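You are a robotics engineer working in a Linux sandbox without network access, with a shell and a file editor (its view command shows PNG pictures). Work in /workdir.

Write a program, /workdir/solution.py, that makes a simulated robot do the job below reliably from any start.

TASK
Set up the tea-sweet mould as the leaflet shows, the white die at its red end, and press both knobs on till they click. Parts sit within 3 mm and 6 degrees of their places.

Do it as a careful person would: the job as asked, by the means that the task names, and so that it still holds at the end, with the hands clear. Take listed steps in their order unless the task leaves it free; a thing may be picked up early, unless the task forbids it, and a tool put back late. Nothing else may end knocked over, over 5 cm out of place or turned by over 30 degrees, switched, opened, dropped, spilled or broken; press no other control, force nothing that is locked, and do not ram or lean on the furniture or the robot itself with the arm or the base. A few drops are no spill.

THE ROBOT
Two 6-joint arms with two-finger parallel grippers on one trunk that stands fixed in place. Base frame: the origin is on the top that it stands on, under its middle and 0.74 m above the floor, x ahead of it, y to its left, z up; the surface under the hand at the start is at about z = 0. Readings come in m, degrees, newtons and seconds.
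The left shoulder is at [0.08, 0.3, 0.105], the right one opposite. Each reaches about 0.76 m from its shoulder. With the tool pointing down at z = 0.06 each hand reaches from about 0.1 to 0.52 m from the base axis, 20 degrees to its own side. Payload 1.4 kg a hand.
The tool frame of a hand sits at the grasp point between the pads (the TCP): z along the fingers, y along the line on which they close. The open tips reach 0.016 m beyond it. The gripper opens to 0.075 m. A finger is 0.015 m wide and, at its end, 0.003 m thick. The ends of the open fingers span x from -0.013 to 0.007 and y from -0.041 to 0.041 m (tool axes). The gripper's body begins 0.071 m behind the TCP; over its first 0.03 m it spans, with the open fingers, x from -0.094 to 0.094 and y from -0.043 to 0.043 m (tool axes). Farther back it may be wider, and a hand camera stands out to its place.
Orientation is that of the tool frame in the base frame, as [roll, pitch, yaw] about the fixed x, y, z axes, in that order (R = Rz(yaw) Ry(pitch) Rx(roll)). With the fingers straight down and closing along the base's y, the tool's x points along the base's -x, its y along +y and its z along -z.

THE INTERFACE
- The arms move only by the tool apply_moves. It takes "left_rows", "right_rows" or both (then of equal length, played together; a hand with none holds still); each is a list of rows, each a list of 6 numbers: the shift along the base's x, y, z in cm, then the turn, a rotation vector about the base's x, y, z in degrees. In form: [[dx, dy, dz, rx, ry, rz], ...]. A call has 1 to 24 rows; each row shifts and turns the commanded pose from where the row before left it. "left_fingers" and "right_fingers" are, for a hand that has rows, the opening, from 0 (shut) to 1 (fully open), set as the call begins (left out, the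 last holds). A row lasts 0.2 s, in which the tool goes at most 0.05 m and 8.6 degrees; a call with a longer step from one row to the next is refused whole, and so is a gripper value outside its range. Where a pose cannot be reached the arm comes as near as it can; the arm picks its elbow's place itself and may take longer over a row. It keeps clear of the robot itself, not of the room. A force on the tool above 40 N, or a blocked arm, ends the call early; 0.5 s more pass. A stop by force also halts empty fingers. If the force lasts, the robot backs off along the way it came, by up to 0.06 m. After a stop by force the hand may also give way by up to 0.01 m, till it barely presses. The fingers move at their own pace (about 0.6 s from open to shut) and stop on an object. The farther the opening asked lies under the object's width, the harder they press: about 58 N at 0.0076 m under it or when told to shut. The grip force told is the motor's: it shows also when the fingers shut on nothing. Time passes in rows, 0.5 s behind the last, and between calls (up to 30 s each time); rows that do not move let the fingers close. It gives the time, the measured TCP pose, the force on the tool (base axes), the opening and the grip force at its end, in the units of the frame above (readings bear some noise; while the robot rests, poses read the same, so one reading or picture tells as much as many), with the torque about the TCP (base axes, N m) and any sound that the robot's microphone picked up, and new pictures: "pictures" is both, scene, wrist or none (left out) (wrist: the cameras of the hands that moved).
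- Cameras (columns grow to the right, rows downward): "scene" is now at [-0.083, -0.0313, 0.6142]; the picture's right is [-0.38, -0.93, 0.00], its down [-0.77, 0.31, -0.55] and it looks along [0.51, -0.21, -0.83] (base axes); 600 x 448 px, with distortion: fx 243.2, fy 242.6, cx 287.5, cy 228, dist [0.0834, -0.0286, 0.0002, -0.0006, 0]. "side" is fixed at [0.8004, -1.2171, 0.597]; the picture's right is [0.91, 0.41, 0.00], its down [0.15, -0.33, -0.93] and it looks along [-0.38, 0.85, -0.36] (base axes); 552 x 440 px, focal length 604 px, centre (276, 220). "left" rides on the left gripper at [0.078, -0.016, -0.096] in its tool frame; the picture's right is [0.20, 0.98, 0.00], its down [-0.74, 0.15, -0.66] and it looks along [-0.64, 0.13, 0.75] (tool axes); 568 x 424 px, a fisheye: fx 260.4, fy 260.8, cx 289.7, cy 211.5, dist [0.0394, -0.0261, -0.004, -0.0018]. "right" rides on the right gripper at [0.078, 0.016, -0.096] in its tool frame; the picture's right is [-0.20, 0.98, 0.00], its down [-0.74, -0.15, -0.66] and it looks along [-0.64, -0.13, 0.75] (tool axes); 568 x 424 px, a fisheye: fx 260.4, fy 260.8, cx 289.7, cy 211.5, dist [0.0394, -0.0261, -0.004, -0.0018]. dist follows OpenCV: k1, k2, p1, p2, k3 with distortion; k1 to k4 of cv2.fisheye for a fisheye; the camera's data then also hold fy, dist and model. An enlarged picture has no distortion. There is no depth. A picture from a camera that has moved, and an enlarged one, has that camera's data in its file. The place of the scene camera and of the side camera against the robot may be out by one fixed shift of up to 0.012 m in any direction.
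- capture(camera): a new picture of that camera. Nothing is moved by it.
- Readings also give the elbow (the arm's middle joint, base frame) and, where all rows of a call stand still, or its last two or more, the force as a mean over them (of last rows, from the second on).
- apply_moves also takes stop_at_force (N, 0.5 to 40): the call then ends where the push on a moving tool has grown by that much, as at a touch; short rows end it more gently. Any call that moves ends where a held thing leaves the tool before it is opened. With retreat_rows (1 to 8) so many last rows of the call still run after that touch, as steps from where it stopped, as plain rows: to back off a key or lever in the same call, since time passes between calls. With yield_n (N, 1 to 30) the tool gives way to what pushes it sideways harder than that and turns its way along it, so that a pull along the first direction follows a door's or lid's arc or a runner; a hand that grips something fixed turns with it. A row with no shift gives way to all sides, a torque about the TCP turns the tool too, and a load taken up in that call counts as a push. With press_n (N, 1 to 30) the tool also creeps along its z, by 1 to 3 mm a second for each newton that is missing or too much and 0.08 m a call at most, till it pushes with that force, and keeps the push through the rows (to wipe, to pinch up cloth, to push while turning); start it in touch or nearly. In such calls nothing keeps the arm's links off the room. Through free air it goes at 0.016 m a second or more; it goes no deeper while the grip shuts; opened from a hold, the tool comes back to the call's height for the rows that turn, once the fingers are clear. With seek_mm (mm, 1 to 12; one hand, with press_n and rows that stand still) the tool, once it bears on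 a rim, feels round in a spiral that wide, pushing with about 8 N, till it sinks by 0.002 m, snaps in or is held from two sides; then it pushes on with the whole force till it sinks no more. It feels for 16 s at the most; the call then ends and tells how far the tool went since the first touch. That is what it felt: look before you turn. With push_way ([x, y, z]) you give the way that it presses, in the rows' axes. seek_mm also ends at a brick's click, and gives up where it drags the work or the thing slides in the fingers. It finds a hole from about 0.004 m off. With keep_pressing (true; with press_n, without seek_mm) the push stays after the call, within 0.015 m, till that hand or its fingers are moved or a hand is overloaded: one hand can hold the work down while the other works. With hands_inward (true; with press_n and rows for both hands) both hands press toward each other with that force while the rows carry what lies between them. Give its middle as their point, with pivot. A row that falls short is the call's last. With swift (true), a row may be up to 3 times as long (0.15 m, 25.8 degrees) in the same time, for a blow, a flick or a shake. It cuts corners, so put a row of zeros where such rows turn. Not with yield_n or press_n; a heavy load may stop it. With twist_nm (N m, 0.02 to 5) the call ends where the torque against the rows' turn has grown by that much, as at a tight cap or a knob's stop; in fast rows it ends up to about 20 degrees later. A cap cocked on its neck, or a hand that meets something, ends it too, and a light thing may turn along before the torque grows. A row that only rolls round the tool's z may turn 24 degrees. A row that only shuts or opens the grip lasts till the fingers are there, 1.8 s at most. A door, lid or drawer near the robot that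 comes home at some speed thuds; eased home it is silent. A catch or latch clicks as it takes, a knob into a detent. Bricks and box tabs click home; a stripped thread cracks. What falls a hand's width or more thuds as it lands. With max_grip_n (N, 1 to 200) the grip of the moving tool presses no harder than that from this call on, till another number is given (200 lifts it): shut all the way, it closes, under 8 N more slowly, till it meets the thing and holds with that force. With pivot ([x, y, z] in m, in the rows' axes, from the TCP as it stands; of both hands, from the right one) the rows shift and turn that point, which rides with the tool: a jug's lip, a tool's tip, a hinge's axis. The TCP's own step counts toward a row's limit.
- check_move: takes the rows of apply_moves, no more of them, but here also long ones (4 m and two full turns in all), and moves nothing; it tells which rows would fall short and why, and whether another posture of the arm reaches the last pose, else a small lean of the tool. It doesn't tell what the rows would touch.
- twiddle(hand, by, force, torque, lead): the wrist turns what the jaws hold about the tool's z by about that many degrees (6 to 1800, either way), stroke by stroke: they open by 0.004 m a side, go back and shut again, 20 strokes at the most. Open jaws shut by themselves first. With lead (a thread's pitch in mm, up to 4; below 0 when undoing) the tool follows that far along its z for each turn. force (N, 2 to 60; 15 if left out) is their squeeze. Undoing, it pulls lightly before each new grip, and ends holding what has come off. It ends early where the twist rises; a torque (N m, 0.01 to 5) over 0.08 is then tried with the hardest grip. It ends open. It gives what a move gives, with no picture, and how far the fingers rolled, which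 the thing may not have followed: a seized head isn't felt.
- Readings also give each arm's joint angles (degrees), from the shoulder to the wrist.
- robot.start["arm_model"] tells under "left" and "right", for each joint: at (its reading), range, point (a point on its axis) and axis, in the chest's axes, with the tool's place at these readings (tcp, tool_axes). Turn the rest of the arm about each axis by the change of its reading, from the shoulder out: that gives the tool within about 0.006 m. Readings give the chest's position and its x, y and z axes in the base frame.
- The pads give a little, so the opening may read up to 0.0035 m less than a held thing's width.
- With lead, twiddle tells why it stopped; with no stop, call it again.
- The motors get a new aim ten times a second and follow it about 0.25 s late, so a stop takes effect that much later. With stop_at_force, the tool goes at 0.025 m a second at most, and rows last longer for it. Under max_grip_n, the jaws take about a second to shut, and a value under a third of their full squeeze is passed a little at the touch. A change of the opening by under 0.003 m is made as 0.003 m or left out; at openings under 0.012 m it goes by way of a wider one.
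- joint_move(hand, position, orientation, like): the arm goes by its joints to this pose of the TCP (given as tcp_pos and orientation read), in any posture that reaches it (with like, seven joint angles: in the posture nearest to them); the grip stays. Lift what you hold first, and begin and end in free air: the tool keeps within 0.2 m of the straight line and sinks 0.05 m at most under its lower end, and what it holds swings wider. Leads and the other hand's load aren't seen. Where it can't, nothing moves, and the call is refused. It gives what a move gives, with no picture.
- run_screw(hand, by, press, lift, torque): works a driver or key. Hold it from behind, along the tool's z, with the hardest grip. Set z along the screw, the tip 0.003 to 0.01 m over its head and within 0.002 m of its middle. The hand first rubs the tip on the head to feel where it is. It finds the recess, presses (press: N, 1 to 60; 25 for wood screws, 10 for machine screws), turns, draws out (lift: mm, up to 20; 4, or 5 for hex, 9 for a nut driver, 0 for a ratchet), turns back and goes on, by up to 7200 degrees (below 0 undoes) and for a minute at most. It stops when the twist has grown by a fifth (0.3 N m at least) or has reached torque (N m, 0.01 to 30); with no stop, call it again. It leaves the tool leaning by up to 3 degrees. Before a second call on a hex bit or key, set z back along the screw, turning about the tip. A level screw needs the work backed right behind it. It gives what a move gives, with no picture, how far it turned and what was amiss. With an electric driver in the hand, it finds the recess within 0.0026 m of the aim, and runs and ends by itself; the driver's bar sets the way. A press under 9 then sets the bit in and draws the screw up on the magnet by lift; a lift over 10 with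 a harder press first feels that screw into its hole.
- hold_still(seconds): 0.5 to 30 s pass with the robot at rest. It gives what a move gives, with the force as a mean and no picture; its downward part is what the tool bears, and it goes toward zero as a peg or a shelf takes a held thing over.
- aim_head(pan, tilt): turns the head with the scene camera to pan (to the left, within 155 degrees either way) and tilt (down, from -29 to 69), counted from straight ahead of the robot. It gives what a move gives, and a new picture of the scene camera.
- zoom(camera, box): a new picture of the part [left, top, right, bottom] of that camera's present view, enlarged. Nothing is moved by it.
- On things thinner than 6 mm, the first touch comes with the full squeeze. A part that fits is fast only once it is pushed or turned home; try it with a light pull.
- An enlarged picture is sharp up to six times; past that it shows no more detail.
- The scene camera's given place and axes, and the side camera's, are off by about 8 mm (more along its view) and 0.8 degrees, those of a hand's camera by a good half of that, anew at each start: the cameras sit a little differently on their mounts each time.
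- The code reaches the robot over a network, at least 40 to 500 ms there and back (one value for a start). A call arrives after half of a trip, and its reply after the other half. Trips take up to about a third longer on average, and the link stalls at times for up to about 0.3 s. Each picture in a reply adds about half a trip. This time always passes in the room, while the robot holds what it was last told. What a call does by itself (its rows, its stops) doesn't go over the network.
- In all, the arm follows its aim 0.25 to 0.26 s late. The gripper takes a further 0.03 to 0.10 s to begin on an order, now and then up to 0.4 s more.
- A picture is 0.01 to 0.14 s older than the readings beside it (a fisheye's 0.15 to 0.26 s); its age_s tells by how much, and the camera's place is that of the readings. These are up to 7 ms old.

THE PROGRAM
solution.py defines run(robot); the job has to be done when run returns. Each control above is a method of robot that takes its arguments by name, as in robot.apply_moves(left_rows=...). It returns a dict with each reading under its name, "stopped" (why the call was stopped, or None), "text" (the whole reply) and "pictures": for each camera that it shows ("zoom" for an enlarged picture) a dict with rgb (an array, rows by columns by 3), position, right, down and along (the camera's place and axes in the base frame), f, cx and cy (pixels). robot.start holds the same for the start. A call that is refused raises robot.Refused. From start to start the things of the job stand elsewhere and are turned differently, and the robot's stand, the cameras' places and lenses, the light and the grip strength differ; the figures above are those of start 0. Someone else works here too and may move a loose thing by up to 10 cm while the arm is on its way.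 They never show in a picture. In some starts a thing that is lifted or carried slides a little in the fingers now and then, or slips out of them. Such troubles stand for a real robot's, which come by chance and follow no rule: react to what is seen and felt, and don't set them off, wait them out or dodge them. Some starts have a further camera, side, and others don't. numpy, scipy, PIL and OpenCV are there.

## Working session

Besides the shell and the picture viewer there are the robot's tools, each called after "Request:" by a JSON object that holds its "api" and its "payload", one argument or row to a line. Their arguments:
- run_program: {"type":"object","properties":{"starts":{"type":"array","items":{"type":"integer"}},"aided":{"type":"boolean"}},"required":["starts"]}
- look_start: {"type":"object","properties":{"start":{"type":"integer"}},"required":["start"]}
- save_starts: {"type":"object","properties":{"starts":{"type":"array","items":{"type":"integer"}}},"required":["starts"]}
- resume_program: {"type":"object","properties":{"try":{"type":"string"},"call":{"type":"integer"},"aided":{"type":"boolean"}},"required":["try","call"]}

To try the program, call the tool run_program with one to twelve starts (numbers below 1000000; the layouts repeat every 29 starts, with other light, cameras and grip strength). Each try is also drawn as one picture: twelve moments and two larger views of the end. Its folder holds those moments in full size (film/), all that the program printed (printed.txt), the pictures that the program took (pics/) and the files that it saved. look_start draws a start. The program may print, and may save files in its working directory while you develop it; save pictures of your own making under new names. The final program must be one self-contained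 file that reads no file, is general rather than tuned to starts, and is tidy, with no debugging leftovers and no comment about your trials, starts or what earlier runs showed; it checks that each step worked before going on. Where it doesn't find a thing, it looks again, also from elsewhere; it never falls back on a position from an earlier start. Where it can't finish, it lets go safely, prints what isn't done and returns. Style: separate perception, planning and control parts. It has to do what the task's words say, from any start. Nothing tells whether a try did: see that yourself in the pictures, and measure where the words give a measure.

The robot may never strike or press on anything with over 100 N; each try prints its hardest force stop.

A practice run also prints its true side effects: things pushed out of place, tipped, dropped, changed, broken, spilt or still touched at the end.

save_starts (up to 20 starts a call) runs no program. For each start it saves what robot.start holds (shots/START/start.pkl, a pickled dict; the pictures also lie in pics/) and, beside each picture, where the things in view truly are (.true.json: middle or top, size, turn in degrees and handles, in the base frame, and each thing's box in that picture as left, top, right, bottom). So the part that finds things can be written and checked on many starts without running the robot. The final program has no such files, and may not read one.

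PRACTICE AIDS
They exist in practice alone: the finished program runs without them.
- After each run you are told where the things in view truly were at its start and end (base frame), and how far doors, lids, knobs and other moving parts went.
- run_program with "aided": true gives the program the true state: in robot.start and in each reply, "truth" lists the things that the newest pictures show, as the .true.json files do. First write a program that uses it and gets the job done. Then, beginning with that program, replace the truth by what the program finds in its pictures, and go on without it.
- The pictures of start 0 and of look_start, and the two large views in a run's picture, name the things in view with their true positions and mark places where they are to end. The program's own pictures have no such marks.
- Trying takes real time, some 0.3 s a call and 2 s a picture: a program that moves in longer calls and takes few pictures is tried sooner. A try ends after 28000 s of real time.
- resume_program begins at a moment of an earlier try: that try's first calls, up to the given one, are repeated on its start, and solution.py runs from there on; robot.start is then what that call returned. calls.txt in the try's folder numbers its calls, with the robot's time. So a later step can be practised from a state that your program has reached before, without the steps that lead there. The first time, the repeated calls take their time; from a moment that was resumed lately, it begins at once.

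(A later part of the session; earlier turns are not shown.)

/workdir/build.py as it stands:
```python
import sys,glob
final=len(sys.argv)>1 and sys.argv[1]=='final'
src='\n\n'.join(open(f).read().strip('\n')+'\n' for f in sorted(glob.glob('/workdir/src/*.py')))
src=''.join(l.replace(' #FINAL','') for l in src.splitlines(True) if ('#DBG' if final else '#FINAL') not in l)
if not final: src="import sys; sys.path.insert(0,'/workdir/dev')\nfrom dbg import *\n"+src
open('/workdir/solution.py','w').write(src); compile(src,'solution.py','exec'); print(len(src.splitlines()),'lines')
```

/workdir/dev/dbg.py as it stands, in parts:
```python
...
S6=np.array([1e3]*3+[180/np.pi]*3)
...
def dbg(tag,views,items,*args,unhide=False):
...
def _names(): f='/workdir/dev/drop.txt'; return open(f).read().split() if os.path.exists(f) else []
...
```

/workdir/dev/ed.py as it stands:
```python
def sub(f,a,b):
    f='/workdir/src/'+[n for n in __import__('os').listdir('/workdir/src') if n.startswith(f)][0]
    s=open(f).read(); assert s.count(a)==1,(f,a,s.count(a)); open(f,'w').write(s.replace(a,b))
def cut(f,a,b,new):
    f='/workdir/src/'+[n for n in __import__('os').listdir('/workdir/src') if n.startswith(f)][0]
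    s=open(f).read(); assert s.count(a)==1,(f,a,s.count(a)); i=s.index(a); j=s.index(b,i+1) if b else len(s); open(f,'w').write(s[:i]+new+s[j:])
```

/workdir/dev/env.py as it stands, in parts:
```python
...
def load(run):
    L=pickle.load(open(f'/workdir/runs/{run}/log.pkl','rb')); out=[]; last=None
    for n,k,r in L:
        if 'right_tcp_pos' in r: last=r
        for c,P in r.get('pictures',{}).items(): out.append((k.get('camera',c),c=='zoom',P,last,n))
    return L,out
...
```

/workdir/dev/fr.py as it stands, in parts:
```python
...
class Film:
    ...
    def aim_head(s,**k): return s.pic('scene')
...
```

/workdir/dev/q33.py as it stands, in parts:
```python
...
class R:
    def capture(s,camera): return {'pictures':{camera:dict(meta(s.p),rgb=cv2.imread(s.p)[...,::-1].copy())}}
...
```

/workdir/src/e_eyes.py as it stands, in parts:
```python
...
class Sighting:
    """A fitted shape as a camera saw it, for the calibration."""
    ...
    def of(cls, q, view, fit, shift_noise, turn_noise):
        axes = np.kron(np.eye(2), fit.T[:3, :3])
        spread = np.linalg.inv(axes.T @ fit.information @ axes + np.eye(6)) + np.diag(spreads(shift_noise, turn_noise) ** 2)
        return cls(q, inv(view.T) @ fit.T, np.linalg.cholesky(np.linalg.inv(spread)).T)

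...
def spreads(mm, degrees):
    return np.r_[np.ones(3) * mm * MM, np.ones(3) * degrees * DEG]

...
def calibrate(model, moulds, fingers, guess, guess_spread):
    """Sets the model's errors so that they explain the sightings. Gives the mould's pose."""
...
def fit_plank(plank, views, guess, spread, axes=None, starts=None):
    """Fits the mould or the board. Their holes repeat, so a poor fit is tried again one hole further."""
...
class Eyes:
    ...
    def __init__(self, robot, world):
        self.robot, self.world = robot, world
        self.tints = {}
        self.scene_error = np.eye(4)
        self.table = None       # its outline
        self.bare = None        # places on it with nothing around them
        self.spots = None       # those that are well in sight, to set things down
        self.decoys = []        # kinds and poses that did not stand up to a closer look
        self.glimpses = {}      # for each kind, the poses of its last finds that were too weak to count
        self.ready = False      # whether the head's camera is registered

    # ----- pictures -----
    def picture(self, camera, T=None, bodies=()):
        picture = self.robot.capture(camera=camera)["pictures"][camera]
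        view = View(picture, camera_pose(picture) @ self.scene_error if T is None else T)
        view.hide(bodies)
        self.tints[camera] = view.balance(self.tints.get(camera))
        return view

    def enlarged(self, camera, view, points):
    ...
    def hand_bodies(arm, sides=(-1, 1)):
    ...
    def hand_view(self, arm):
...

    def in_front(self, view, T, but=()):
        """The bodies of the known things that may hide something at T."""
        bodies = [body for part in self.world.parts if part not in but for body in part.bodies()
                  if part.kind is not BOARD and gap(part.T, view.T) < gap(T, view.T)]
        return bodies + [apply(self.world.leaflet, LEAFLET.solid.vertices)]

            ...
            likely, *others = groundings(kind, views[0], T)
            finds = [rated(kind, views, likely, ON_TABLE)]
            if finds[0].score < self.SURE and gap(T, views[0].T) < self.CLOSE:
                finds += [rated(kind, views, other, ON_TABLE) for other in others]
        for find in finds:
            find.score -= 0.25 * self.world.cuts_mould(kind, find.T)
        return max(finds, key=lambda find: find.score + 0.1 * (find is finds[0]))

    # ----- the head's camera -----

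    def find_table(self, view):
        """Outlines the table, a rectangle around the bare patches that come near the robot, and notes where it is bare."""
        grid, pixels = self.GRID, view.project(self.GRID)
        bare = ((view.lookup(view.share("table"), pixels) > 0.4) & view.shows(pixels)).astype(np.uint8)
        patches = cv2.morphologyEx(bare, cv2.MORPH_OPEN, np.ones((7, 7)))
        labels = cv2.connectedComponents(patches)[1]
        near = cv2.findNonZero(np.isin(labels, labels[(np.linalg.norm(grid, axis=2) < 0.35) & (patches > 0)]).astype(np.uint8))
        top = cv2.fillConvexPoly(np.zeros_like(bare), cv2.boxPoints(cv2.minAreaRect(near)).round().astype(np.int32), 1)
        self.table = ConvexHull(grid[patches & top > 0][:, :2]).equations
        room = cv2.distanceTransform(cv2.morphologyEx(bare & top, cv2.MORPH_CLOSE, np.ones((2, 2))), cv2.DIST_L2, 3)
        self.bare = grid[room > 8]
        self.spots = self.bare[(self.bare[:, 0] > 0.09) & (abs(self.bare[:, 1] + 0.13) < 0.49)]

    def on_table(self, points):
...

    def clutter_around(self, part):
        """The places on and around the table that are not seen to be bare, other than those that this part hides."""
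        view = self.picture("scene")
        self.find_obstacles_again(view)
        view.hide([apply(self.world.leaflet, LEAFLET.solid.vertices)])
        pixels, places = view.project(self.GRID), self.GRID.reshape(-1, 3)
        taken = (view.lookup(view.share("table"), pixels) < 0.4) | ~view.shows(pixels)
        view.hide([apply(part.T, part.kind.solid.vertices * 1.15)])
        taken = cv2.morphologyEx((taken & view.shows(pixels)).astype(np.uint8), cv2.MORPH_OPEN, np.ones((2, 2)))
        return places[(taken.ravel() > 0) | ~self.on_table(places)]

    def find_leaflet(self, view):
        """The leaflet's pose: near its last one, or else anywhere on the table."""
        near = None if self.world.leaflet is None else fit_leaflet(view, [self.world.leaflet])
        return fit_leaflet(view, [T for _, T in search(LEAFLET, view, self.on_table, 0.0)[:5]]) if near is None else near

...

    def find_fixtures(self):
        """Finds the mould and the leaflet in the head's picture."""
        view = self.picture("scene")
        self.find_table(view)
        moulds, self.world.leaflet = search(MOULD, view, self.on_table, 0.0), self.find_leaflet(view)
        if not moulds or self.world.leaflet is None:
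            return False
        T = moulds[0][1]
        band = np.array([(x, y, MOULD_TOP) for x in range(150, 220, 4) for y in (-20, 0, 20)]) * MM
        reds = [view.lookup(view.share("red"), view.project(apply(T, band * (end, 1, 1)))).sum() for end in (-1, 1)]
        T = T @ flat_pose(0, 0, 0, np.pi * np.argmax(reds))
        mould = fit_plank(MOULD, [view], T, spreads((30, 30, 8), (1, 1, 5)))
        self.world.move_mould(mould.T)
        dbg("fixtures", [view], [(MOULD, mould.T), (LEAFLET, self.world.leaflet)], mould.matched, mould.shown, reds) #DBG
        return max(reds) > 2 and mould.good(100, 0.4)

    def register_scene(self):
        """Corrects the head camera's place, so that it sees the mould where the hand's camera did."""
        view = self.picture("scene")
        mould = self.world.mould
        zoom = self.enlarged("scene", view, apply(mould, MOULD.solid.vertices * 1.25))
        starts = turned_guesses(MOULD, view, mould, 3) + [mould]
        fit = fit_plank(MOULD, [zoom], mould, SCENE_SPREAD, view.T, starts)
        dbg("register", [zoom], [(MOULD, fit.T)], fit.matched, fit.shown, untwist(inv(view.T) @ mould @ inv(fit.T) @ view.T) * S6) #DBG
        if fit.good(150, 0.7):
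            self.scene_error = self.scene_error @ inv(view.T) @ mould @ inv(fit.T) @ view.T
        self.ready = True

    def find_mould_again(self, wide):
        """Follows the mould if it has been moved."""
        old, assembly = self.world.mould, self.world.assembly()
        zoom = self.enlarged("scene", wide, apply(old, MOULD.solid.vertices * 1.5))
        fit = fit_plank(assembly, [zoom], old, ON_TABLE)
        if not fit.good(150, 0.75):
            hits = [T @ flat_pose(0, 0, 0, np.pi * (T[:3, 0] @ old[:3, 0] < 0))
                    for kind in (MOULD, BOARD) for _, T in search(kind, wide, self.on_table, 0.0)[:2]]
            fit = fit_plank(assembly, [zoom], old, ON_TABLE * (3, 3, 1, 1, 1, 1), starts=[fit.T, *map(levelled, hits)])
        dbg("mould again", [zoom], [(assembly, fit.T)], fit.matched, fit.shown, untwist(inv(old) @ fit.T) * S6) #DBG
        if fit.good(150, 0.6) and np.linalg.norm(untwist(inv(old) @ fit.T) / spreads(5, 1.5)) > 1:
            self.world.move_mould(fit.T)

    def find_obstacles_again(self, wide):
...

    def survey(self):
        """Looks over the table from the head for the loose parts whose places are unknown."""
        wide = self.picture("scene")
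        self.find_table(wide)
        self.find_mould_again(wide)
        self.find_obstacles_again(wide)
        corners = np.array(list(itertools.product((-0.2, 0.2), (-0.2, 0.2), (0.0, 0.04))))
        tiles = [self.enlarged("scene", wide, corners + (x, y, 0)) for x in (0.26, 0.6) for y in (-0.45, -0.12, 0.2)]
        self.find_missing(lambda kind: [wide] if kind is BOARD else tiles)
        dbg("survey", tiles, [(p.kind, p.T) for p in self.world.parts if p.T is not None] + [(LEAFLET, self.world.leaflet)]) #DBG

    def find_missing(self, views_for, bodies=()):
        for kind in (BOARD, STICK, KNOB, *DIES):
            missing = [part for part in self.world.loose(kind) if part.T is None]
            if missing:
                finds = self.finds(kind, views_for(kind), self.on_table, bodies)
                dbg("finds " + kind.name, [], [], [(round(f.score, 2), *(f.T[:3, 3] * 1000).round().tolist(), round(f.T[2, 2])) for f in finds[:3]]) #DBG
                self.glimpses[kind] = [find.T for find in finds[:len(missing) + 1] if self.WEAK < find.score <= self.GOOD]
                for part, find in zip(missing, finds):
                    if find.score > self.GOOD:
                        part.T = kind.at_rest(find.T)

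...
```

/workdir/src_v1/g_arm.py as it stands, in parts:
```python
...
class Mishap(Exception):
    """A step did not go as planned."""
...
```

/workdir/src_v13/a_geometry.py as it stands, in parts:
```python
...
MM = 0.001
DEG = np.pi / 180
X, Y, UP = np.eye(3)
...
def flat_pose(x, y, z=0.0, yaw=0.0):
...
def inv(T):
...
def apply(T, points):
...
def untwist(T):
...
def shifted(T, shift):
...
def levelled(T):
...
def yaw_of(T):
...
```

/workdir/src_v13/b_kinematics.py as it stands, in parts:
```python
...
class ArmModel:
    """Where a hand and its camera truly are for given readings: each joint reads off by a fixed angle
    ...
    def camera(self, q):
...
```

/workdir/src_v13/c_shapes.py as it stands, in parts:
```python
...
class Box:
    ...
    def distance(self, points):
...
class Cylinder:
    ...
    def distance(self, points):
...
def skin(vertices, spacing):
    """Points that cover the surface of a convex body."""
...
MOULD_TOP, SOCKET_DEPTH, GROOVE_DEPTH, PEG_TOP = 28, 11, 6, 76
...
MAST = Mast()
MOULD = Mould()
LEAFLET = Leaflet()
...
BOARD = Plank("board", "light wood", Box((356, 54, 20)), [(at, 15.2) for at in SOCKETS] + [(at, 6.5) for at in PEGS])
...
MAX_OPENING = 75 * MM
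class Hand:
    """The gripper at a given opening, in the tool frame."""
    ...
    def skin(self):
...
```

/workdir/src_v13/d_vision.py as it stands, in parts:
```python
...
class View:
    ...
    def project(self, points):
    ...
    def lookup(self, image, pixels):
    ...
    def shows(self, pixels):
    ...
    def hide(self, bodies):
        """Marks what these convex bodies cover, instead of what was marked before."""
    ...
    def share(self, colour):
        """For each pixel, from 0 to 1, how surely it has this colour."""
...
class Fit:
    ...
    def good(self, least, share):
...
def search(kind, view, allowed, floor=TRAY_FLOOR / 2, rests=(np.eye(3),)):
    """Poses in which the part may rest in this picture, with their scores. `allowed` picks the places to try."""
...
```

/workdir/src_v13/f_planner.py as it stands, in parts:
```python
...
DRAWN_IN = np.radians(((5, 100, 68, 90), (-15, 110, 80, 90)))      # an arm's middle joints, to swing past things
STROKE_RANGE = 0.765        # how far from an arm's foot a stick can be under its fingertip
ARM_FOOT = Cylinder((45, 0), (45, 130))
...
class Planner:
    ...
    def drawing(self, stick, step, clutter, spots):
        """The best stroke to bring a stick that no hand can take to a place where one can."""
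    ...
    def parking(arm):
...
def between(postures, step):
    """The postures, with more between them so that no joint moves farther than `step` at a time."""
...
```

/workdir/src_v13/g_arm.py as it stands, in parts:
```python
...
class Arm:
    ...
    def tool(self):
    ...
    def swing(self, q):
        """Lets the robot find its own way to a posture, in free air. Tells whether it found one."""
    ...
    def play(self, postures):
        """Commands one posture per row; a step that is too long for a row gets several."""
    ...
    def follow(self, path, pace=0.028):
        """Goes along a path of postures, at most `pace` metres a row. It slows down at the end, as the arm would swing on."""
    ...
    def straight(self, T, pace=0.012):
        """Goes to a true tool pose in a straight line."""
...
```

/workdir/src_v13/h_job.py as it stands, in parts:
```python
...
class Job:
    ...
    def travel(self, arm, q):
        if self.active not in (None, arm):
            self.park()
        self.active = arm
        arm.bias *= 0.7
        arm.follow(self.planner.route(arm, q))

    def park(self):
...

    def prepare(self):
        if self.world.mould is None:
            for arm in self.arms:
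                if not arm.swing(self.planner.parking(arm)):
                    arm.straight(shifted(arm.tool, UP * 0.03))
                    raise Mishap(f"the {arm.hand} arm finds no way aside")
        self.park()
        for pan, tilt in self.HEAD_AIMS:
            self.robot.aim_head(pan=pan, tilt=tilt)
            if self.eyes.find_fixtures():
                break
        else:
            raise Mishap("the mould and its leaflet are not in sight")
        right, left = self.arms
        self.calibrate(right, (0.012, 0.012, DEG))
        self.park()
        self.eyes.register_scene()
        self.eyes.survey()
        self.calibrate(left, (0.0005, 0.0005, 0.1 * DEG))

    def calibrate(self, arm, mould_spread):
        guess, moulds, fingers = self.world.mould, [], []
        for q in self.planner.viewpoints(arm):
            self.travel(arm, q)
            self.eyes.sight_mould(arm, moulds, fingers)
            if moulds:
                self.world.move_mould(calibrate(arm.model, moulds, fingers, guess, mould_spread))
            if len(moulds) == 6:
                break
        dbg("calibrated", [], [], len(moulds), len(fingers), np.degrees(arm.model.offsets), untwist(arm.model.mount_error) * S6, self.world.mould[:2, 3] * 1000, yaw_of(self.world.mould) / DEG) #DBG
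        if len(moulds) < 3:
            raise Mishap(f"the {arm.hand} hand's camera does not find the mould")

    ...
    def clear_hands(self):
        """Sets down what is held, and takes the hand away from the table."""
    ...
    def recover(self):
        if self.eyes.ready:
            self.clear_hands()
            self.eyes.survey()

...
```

```bash
cd /workdir/dev; cat ed.py; cat > /tmp/e.py <<'E'
from ed import *
sub('e_','''        self.ready = False      # whether the head's camera is registered
''','''        self.scout = None       # the arm whose camera stands in for the head's, if that one makes out too little
        self.ready = False      # whether the table can be surveyed
''')
sub('e_','''    def in_front(self, view, T, but=()):''','''    def overview(self):
        """A picture of the table, from the head or from the hand that stands in for it."""
        view = self.hand_view(self.scout) if self.scout else self.picture("scene")
        view.blind = view.hidden
        return view

    def detail(self, overview, points):
        """The part of an overview around these points, enlarged."""
        view = self.enlarged(self.scout.hand if self.scout else "scene", overview, points)
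        view.hide(self.hand_bodies(self.scout) if self.scout else ())
        view.blind = view.hidden
        return view

    def in_front(self, view, T, but=()):''')
sub('e_','''    # ----- the head's camera -----

    def find_table(self, view):
        """Outlines the table, a rectangle around the bare patches that come near the robot, and notes where it is bare."""
        grid, pixels = self.GRID, view.project(self.GRID)
        bare = ((view.lookup(view.share("table"), pixels) > 0.4) & view.shows(pixels)).astype(np.uint8)
''','''    # ----- overviews -----

    def seen_bare(self, view):
        pixels = view.project(self.GRID)
        return (view.lookup(view.share("table"), pixels) > 0.4) & view.shows(pixels)

    def find_table(self, views):
        """Outlines the table, a rectangle around the bare patches that come near the robot, and notes where it is bare."""
        grid, bare = self.GRID, np.any([self.seen_bare(view) for view in views], axis=0).astype(np.uint8)
''')
cut('e_','''    def clutter_around(self, part):''','''    def find_leaflet(self, view):''','''    def clutter_around(self, part, views):
        """The places on and around the table that are not seen to be bare, other than those that this part hides."""
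        self.find_obstacles_again(views[0])
        places, taken = self.GRID.reshape(-1, 3), np.ones(self.GRID.shape[:2], np.uint8)
        for view in views:
            pixels = view.project(self.GRID)
            view.hide([apply(self.world.leaflet, LEAFLET.solid.vertices)])
            bare, shown = self.seen_bare(view), view.shows(pixels)
            view.hide([apply(part.T, part.kind.solid.vertices * 1.15)])
            taken[bare | shown & ~view.shows(pixels)] = 0
        return places[(cv2.morphologyEx(taken, cv2.MORPH_OPEN, np.ones((2, 2))).ravel() > 0) | ~self.on_table(places)]

''')
cut('e_','''    def find_fixtures(self):''','''    def register_scene(self):''','''    def find_fixtures(self, view):
        """Finds the mould and the leaflet in an overview. Tells whether it did."""
        if not self.seen_bare(view)[np.linalg.norm(self.GRID, axis=2) < 0.35].mean() > 0.05:
            return False
        self.find_table([view])
        moulds = search(MOULD, view, self.on_table, 0.0)
        if not moulds:
            return False
        T = moulds[0][1]
        band = np.array([(x, y, MOULD_TOP) for x in range(150, 220, 4) for y in (-20, 0, 20)]) * MM
        reds = [view.lookup(view.share("red"), view.project(apply(T, band * (end, 1, 1)))).sum() for end in (-1, 1)]
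        T = T @ flat_pose(0, 0, 0, np.pi * np.argmax(reds))
        fit = fit_plank(MOULD, [view], T, spreads(30, 5) if self.scout else spreads((30, 30, 8), (1, 1, 5)))
        dbg("mould", [view], [(MOULD, fit.T)], fit.matched, fit.shown, reds, fit.T[:3, 3] * 1000, untwist(inv(levelled(fit.T)) @ fit.T) * S6) #DBG
        if max(reds) < 2 or not fit.good(100, 0.4):
            return False
        mould = levelled(fit.T)
        if self.scout:      # the wrist is degrees off its readings; that shows, as the mould lies flat on the table
            model, q = self.scout.model, self.scout.q
            mould = calibrate(model, [Sighting.of(q, view, fit, 1.0, 0.2)], [], mould, (0.1, 0.1, 10 * DEG))
            view.T = model.camera(q)
        leaflet = self.find_leaflet(view)
        if leaflet is not None:
            self.world.mould, self.world.leaflet = mould, leaflet
            dbg("fixtures", [view], [(MOULD, mould), (LEAFLET, leaflet)], mould[:2, 3] * 1000, yaw_of(mould) / DEG, apply(leaflet, (0, 0.09, 0)) * 1000, yaw_of(leaflet) / DEG) #DBG
        return leaflet is not None

''')
sub('e_','''        zoom = self.enlarged("scene", wide, apply(old, MOULD.solid.vertices * 1.5))''','''        zoom = self.detail(wide, apply(old, MOULD.solid.vertices * 1.5))''')
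cut('e_','''    def survey(self):''','''    def find_missing(self''','''    def survey(self, overviews):
        """Looks over the table for the loose parts whose places are unknown. The first overview shows the fixtures."""
        corners, seen = np.array(list(itertools.product((-0.2, 0.2), (-0.2, 0.2), (0.0, 0.04)))), []
        middles = np.array(list(itertools.product((0.26, 0.6), (-0.45, -0.12, 0.2), [0.0])))
        for wide in overviews:
            seen.append(wide)
            self.find_table(seen)
            if wide is seen[0]:
                self.find_mould_again(wide)
                self.find_obstacles_again(wide)
            tiles = [self.detail(wide, corners + middle) for middle in middles[wide.shows(wide.project(middles))]]
            self.find_missing(lambda kind: [wide] if kind is BOARD else tiles)
            dbg("survey", tiles, [(p.kind, p.T) for p in self.world.parts if p.T is not None] + [(LEAFLET, self.world.leaflet)]) #DBG
            wide.hide([])

''')
sub('f_','''STROKE_RANGE = 0.765''','''PERCHES = np.radians([(pan, -45, 75, 80, 60, 60) for pan in (15, 60, -45)])    # the right arm's joints, to look over the table
STROKE_RANGE = 0.765''')
cut('h_','''    def prepare(self):''','''    def calibrate(self, arm''','''    def overviews(self):
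        """Takes pictures that together show the table: one from the head, or several from a hand that is held high."""
        self.park()
        arm = self.active = self.eyes.scout
        if arm is None:
            yield self.eyes.overview()
            return
        for q in PERCHES:
            arm.follow([q])
            arm.play([q, q])
            yield self.eyes.overview()
        arm.follow([self.planner.parking(arm)])
        self.active = None

    def find_fixtures(self):
        """Looks for the mould and its leaflet from the head, and failing that from the right hand."""
        self.eyes.scout = None
        for pan, tilt in self.HEAD_AIMS:
            self.robot.aim_head(pan=pan, tilt=tilt)
            if self.eyes.find_fixtures(self.eyes.overview()):
                return
        self.eyes.scout = self.arms[0]
        if not any(map(self.eyes.find_fixtures, self.overviews())):
            raise Mishap("the mould and its leaflet are not in sight")

    def prepare(self):
        if self.world.mould is None:
            self.active = None
            for arm in self.arms:
                if not arm.swing(self.planner.parking(arm)):
                    arm.straight(shifted(arm.tool, UP * 0.03))
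                    raise Mishap(f"the {arm.hand} arm finds no way aside")
        self.park()
        self.find_fixtures()
        right, left = self.arms
        self.calibrate(right, (0.03, 0.03, 3 * DEG) if self.eyes.scout else (0.012, 0.012, DEG))
        self.park()
        self.eyes.register_scene()
        self.eyes.survey(self.overviews())
        self.calibrate(left, (0.0005, 0.0005, 0.1 * DEG))

''')
sub('h_','''        self.park()
        stroke = self.planner.drawing(stick, step, self.eyes.clutter_around(stick), self.eyes.spots)
''','''        clutter = self.eyes.clutter_around(stick, list(self.overviews()))
        stroke = self.planner.drawing(stick, step, clutter, self.eyes.spots)
''')
sub('h_','''            self.clear_hands()
            self.eyes.survey()''','''            self.clear_hands()
            self.eyes.survey(self.overviews())''')
sub('e_','''        picture = self.robot.capture(camera=camera)["pictures"][camera]
''','''        picture = self.robot.capture(camera=camera)["pictures"][camera]
        dbg_dazzle(camera, picture) #DBG
''')
E
PYTHONPATH=. python /tmp/e.py; cat >> dbg.py <<'E'
def dbg_dazzle(camera,picture):
    if camera=='scene' and 'dazzle' in _names(): picture['rgb']=np.clip(picture['rgb']*2.1,0,255).astype(np.uint8)
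E
cd ..; grep -n "def levelled" -A5 src/a_geometry.py; sed -n 100,112p src/g_arm.py; echo 10 > dev/stop.txt; echo dazzle > dev/drop.txt; python build.py; python - <<'E'
exec(open('/workdir/dev/env.py').read())
st=pickle.load(open('shots/390/start.pkl','rb')); m=ArmModel(st,'right')
class A: model=m
pk=Planner.parking(A); skin=Hand(MAX_OPENING).skin()
for a,b in zip([pk,*PERCHES],[*PERCHES,pk]):
    P=[apply(m.tool(q),skin) for q in between([a,b],3*DEG)]; P=np.vstack(P)
    print(np.degrees(b).round(),P.min(0),P.max(0),'pole',MAST.POLE.distance(P).min(),'head',np.linalg.norm(P-(-.1,0,.6),axis=1).min())
E
```

```text
def sub(f,a,b):
    f='/workdir/src/'+[n for n in __import__('os').listdir('/workdir/src') if n.startswith(f)][0]
    s=open(f).read(); assert s.count(a)==1,(f,a,s.count(a)); open(f,'w').write(s.replace(a,b))
def cut(f,a,b,new):
    f='/workdir/src/'+[n for n in __import__('os').listdir('/workdir/src') if n.startswith(f)][0]
    s=open(f).read(); assert s.count(a)==1,(f,a,s.count(a)); i=s.index(a); j=s.index(b,i+1) if b else len(s); open(f,'w').write(s[:i]+new+s[j:])
97:def levelled(T):
98-    return flat_pose(T[0, 3], T[1, 3], 0, yaw_of(T))
99-
100-
101-def camera_pose(picture):
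102-    return pose(rot(rotvec(np.array([picture["right"], picture["down"], picture["along"]]).T)), picture["position"])
        The joints are shaken a little on the way, which frees them from their friction.
        """
        start = self.tool[2, 3] - T[2, 3]
        heights = np.r_[np.linspace(start, height, int(abs(height - start) / step) + 2)[1:], [height] * linger]
        postures = [self.model.nearest_joints(shifted(T, UP * z)) + self.bias for z in heights]
        sizes = np.linspace(*shake, len(heights)) * (-1) ** np.arange(len(heights))
        self.play([q + self.SHAKE * size for q, size in zip(postures, sizes)] + postures[-1:] * 2)
        return self.tool[2, 3] - T[2, 3]

    def settle(self, T, tolerance, tries=2):
        """Comes to rest within `tolerance` of a true tool pose in free air, from above."""
        self.realign()
        goal, over = self.model.nearest_joints(T), shifted(T, UP * max(self.tool[2, 3] - T[2, 3], 0))
2573 lines
[ 15. -45.  75.  80.  60.  60.] [-0.05 -0.66  0.13] [ 0.35 -0.13  0.55] pole 0.15913802124652923 head 0.21989777491917697
[ 60. -45.  75.  80.  60.  60.] [-0.11 -0.35  0.4 ] [ 0.15 -0.13  0.55] pole 0.15763874624499952 head 0.2104509518787519
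[-45. -45.  75.  80.  60.  60.] [-0.11 -0.37  0.4 ] [ 0.23 -0.13  0.55] pole 0.15763874624499952 head 0.2104509518787519
[-70.   8.  90.  82.  90.  -0.] [ 0.01 -0.66  0.13] [ 0.28 -0.14  0.55] pole 0.21760872096974856 head 0.28297951241881375
```

```bash
cd /workdir/dev; cat > /tmp/e.py <<'E'
from ed import *
sub('e_','''    def seen_bare(self, view):
''','''    def seen_bare(self, view):
        """For each place of the grid, whether the view shows bare table there."""
''')
sub('e_','''    def find_table(self, views):''','''    def find_table(self, bare):''')
sub('e_','''        grid, bare = self.GRID, np.any([self.seen_bare(view) for view in views], axis=0).astype(np.uint8)
''','''        grid, bare = self.GRID, bare.astype(np.uint8)
''')
sub('e_','''        if not self.seen_bare(view)[np.linalg.norm(self.GRID, axis=2) < 0.35].mean() > 0.05:
            return False
        self.find_table([view])
''','''        bare = self.seen_bare(view)
        if bare[np.linalg.norm(self.GRID, axis=2) < 0.35].mean() < 0.05:
            return False
        self.find_table(bare)
''')
sub('e_','''        corners, seen = np.array(list(itertools.product((-0.2, 0.2), (-0.2, 0.2), (0.0, 0.04)))), []
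''','''        corners, bare = np.array(list(itertools.product((-0.2, 0.2), (-0.2, 0.2), (0.0, 0.04)))), False
''')
sub('e_','''        for wide in overviews:
            seen.append(wide)
            self.find_table(seen)
            if wide is seen[0]:
''','''        for count, wide in enumerate(overviews):
            bare = bare | self.seen_bare(wide)
            self.find_table(bare)
            if count == 0:
''')
sub('e_','''            wide.hide([])

''','''
''')
sub('h_','''            arm.play([q, q])
''','')
E
PYTHONPATH=. python /tmp/e.py; cd ..; python build.py
```

```text
2573 lines
```

Request:
{"api": "run_program", "payload": {
  "starts": [390,381],
  "aided": true
}}

```text
start 390: the program ran to its end; ended at 275 s after 154 calls; force stops 0; side effects: none; picture: runs/051_start390/film.png
truly, at the start (base frame, m): sweet mould base middle [0.286, -0.14, 0.038], turned -91.0 degrees; rest stick middle [0.405, -0.44, 0.018], turned 0.0 degrees; rest stick middle [0.35, -0.44, 0.018], turned 0.0 degrees; white flower die middle [0.333, 0.129, 0.027], turned -102.0 degrees; yellow flower die middle [0.286, 0.204, 0.027], turned -102.0 degrees; green flower die middle [0.458, 0.091, 0.02], turned -175.0 degrees; pink flower die middle [0.273, 0.142, 0.027], turned -102.0 degrees; blue flower die middle [0.512, 0.245, 0.02], turned -13.0 degrees; black flower die middle [0.347, 0.191, 0.027], turned -102.0 degrees; six-hole board middle [0.398, -0.143, 0.01], turned -96.0 degrees; wooden knob middle [0.304, -0.378, 0.02], turned 78.0 degrees; wooden knob middle [0.285, -0.472, 0.02], turned -90.0 degrees; die tray middle [0.34, 0.16, 0.006], turned -102.0 degrees; fittings tray middle [0.34, -0.44, 0.006], turned -90.0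 degrees; tea-sweet mould leaflet middle [0.606, -0.137, 0.133], turned -91.0 degrees; short end board middle [0.305, -0.275, -0.318], turned -90.0 degrees
truly, at the end (base frame, m): sweet mould base middle [0.286, -0.14, 0.038], turned -91.0 degrees; rest stick middle [0.405, -0.44, 0.018], turned 0.0 degrees; rest stick middle [0.35, -0.44, 0.018], turned 0.0 degrees; white flower die middle [0.333, 0.129, 0.027], turned -102.0 degrees; yellow flower die middle [0.286, 0.204, 0.027], turned -102.0 degrees; green flower die middle [0.458, 0.091, 0.02], turned -175.0 degrees; pink flower die middle [0.273, 0.142, 0.027], turned -102.0 degrees; blue flower die middle [0.512, 0.245, 0.02], turned -13.0 degrees; black flower die middle [0.347, 0.191, 0.027], turned -102.0 degrees; six-hole board middle [0.398, -0.143, 0.01], turned -96.0 degrees; wooden knob middle [0.304, -0.378, 0.02], turned 78.0 degrees; wooden knob middle [0.285, -0.472, 0.02], turned -90.0 degrees
 leaflet are not in sight
Trouble: the mould and its leaflet are not in sight
Trouble: the mould and its leaflet are not in sight
Trouble: the right arm was stopped: stopped in row 3 (right hand): the arm was blocked; the commanded pose is now the measured one
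Trouble: the mould and its leaflet are not in sight
Trouble: OpenCV(4.12.0) /io/opencv/modules/imgproc/src/convhull.cpp:143: error: (-215:Assertion failed) total >= 0 && (depth == CV_32F || depth == CV_32S) in function 'convexHull'

BUG error("OpenCV(4.12.0) /io/opencv/modules/imgproc/src/convhull.cpp:143: error: (-215:Assertion failed) total >= 0 && (depth == CV_32F || depth == CV_32S) in function 'convexHull'\n")
Trouble: OpenCV(4.12.0) /io/opencv/modules/imgproc/src/convhull.cpp:143: error: (-215:Assertion failed) total >= 0 && (depth == CV_32F || depth == CV_32S) in function 'convexHull'

BUG error("OpenCV(4.12.0) /io/opencv/modules/imgproc/src/convhull.cpp:143: error: (-215:Assertion failed) total >= 0 && (depth == CV_32F || depth == CV_32S) in function 'convexHull'\n")
Trouble: matmul: Input operand 0 does not have enough dimensions (has 0, gufunc core with signature (n?,k),(k,m?)->(n?,m?) requires 1)
BUG ValueError('matmul: Input operand 0 does not have enough dimensions (has 0, gufunc core with signature (n?,k),(k,m?)->(n?,m?) requires 1)')
Trouble: matmul: Input operand 0 does not have enough dimensions (has 0, gufunc core with signature (n?,k),(k,m?)->(n?,m?) requires 1)
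BUG ValueError('matmul: Input operand 0 does not have enough dimensions (has 0, gufunc core with signature (n?,k),(k,m?)->(n?,m?) requires 1)')
Trouble: matmul: Input operand 0 does not have enough dimensions (has 0, gufunc core with signature (n?,k),(k,m?)->(n?,m?) requires 1)
BUG ValueError('matmul: Input operand 0 does not have enough dimensions (has 0, gufunc core with signature (n?,k),(k,m?)->(n?,m?) requires 1)')
Trouble: matmul: Input operand 0 does not have enough dimensions (has 0, gufunc core with signature (n?,k),(k,m?)->(n?,m?) requires 1)
BUG ValueError('matmul: Input operand 0 does not have enough dimensions (has 0, gufunc core with signature (n?,k),(k,m?)->(n?,m?) requires 1)')
TRUTH stick 205.4, stick 178.5, six-hole 120.4, knob 99.1, knob 181.4, white 170.4, yellow 281.2, green 271.7, pink 303.4, blue 502.5, black 440.6
Not done: rest stick at the red end, rest stick at the plain end, white die, yellow die, green die, pink die, blue die, black die, six-hole board, knob at the red end, knob at the plain end

start 381: the program ran to its end; ended at 155 s after 164 calls; force stops 0; side effects: none; picture: runs/051_start381/film.png
truly, at the start (base frame, m): sweet mould base middle [0.369, -0.166, 0.038], turned -45.0 degrees; rest stick middle [0.814, -0.297, 0.011], turned -153.0 degrees; rest stick middle [0.629, -0.346, 0.018], turned 45.0 degrees; white flower die middle [0.203, 0.034, 0.027], turned -44.0 degrees; yellow flower die middle [0.114, 0.033, 0.027], turned -44.0 degrees; green flower die middle [0.312, 0.098, 0.02], turned -143.0 degrees; pink flower die middle [0.16, -0.011, 0.027], turned -44.0 degrees; blue flower die middle [0.237, 0.102, 0.027], turned -11.0 degrees; black flower die middle [0.157, 0.078, 0.027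], turned -44.0 degrees; six-hole board middle [0.479, -0.086, 0.01], turned -41.0 degrees; wooden knob middle [0.43, -0.376, 0.013], turned -143.0 degrees; wooden knob middle [0.539, -0.363, 0.02], turned -19.0 degrees; fittings tray middle [0.622, -0.354, 0.006], turned -45.0 degrees; tea-sweet mould leaflet middle [0.581, 0.066, 0.133], turned -45.0 degrees; die tray middle [0.18, 0.056, 0.006], turned -44.0 degrees
truly, at the end (base frame, m): sweet mould base middle [0.369, -0.166, 0.038], turned -45.0 degrees; rest stick middle [0.814, -0.297, 0.011], turned -153.0 degrees; rest stick middle [0.629, -0.346, 0.018], turned 45.0 degrees; white flower die middle [0.203, 0.034, 0.027], turned -44.0 degrees; yellow flower die middle [0.114, 0.033, 0.027], turned -44.0 degrees; green flower die middle [0.312, 0.098, 0.02], turned -143.0 degrees; pink flower die middle [0.16, -0.011, 0.027], turned -44.0 degrees; blue flower die middle [0.237, 0.102, 0.027], turned -11.0 degrees; black flower die middle [0.157, 0.078, 0.027], turned -44.0 degrees; six-hole board middle [0.479, -0.086, 0.01], turned -41.0 degrees; wooden knob middle [0.43, -0.376, 0.013], turned -143.0 degrees; wooden knob middle [0.539, -0.363, 0.02], turned -19.0 degrees
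Trouble: the right hand's camera does not find the mould
REFUSED joint_move it found no way there; nothing moved
Trouble: the mould and its leaflet are not in sight
Trouble: the right arm was stopped: stopped in row 4 (right hand): the arm was blocked; the commanded pose is now the measured one
Trouble: the right arm was stopped: stopped in row 6 (right hand): the arm was blocked; the commanded pose is now the measured one
Trouble: the right arm was stopped: stopped in row 6 (right hand): the arm was blocked; the commanded pose is now the measured one
REFUSED joint_move it found no way there; nothing moved
Trouble: the mould and its leaflet are not in sight
Trouble: the mould and its leaflet are not in sight
Trouble: the mould and its leaflet are not in sight
TRUTH stick 352.0, stick 185.6, six-hole 143.0, knob 127.5, knob 116.5, white 155.9, yellow 261.2, green 253.2, pink 281.1, blue 359.1, black 428.1
Not done: rest stick at the red end, rest stick at the plain end, white die, yellow die, green die, pink die, blue die, black die, six-hole board, knob at the red end, knob at the plain end
```

```bash
cd /workdir; ls; ls src src_v13; wc -l src/*.py; cat dev/stop.txt dev/drop.txt; ls runs | tail -8; diff -r src src_v13 | grep -v "^Only" | wc -l
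```

```text
build.py
dev
lay.py
mont.py
pics
runs
shots
solution.py
solution_final_037.py
solution_final_041.py
solution_final_044.py
solution_final_048.py
src
src_v1
src_v10
src_v11
src_v12
src_v13
src_v2
src_v3
src_v4
src_v5
src_v6
src_v7
src_v8
src_v9
start0
v
src:
a_geometry.py
b_kinematics.py
c_shapes.py
d_vision.py
e_eyes.py
f_planner.py
g_arm.py
h_job.py

src_v13:
a_geometry.py
b_kinematics.py
c_shapes.py
d_vision.py
e_eyes.py
f_planner.py
g_arm.py
h_job.py
   120 src/a_geometry.py
   105 src/b_kinematics.py
   405 src/c_shapes.py
   281 src/d_vision.py
   518 src/e_eyes.py
   484 src/f_planner.py
   150 src/g_arm.py
   498 src/h_job.py
  2561 total
10
dazzle
049_start387
049_start388
049_start389
049_start390
049_start391
049_start392
051_start381
051_start390
186
```

```bash
cd /workdir; diff -u src_v13/h_job.py src/h_job.py
```

```text
--- src_v13/h_job.py	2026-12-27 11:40:58.468062699 +0000
+++ src/h_job.py	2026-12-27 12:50:07.785133207 +0000
@@ -38,24 +38,44 @@
 
     # ----- getting to know the table -----
 
+    def overviews(self):
+        """Takes pictures that together show the table: one from the head, or several from a hand that is held high."""
+        self.park()
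+        arm = self.active = self.eyes.scout
+        if arm is None:
+            yield self.eyes.overview()
+            return
+        for q in PERCHES:
+            arm.follow([q])
+            yield self.eyes.overview()
+        arm.follow([self.planner.parking(arm)])
+        self.active = None
+
+    def find_fixtures(self):
+        """Looks for the mould and its leaflet from the head, and failing that from the right hand."""
+        self.eyes.scout = None
+        for pan, tilt in self.HEAD_AIMS:
+            self.robot.aim_head(pan=pan, tilt=tilt)
+            if self.eyes.find_fixtures(self.eyes.overview()):
+                return
+        self.eyes.scout = self.arms[0]
+        if not any(map(self.eyes.find_fixtures, self.overviews())):
+            raise Mishap("the mould and its leaflet are not in sight")
+
     def prepare(self):
         if self.world.mould is None:
+            self.active = None
             for arm in self.arms:
                 if not arm.swing(self.planner.parking(arm)):
                     arm.straight(shifted(arm.tool, UP * 0.03))
                     raise Mishap(f"the {arm.hand} arm finds no way aside")
         self.park()
-        for pan, tilt in self.HEAD_AIMS:
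-            self.robot.aim_head(pan=pan, tilt=tilt)
-            if self.eyes.find_fixtures():
-                break
-        else:
-            raise Mishap("the mould and its leaflet are not in sight")
+        self.find_fixtures()
         right, left = self.arms
-        self.calibrate(right, (0.012, 0.012, DEG))
+        self.calibrate(right, (0.03, 0.03, 3 * DEG) if self.eyes.scout else (0.012, 0.012, DEG))
         self.park()
         self.eyes.register_scene()
-        self.eyes.survey()
+        self.eyes.survey(self.overviews())
         self.calibrate(left, (0.0005, 0.0005, 0.1 * DEG))
 
     def calibrate(self, arm, mould_spread):
@@ -95,8 +115,8 @@
 
     def draw_near(self, stick, step):
         """Draws a stick that no hand can take nearer under a fingertip."""
-        self.park()
-        stroke = self.planner.drawing(stick, step, self.eyes.clutter_around(stick), self.eyes.spots)
+        clutter = self.eyes.clutter_around(stick, list(self.overviews()))
+        stroke = self.planner.drawing(stick, step, clutter, self.eyes.spots)
         if stroke is None:
             return
         arm, seen = stroke.arm, stick.T
@@ -441,7 +461,7 @@
     def recover(self):
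         if self.eyes.ready:
             self.clear_hands()
-            self.eyes.survey()
+            self.eyes.survey(self.overviews())
 
     def persist(self, task, tries=8):
         """Tries a task until it works, with a fresh look at the table after each mishap."""
```

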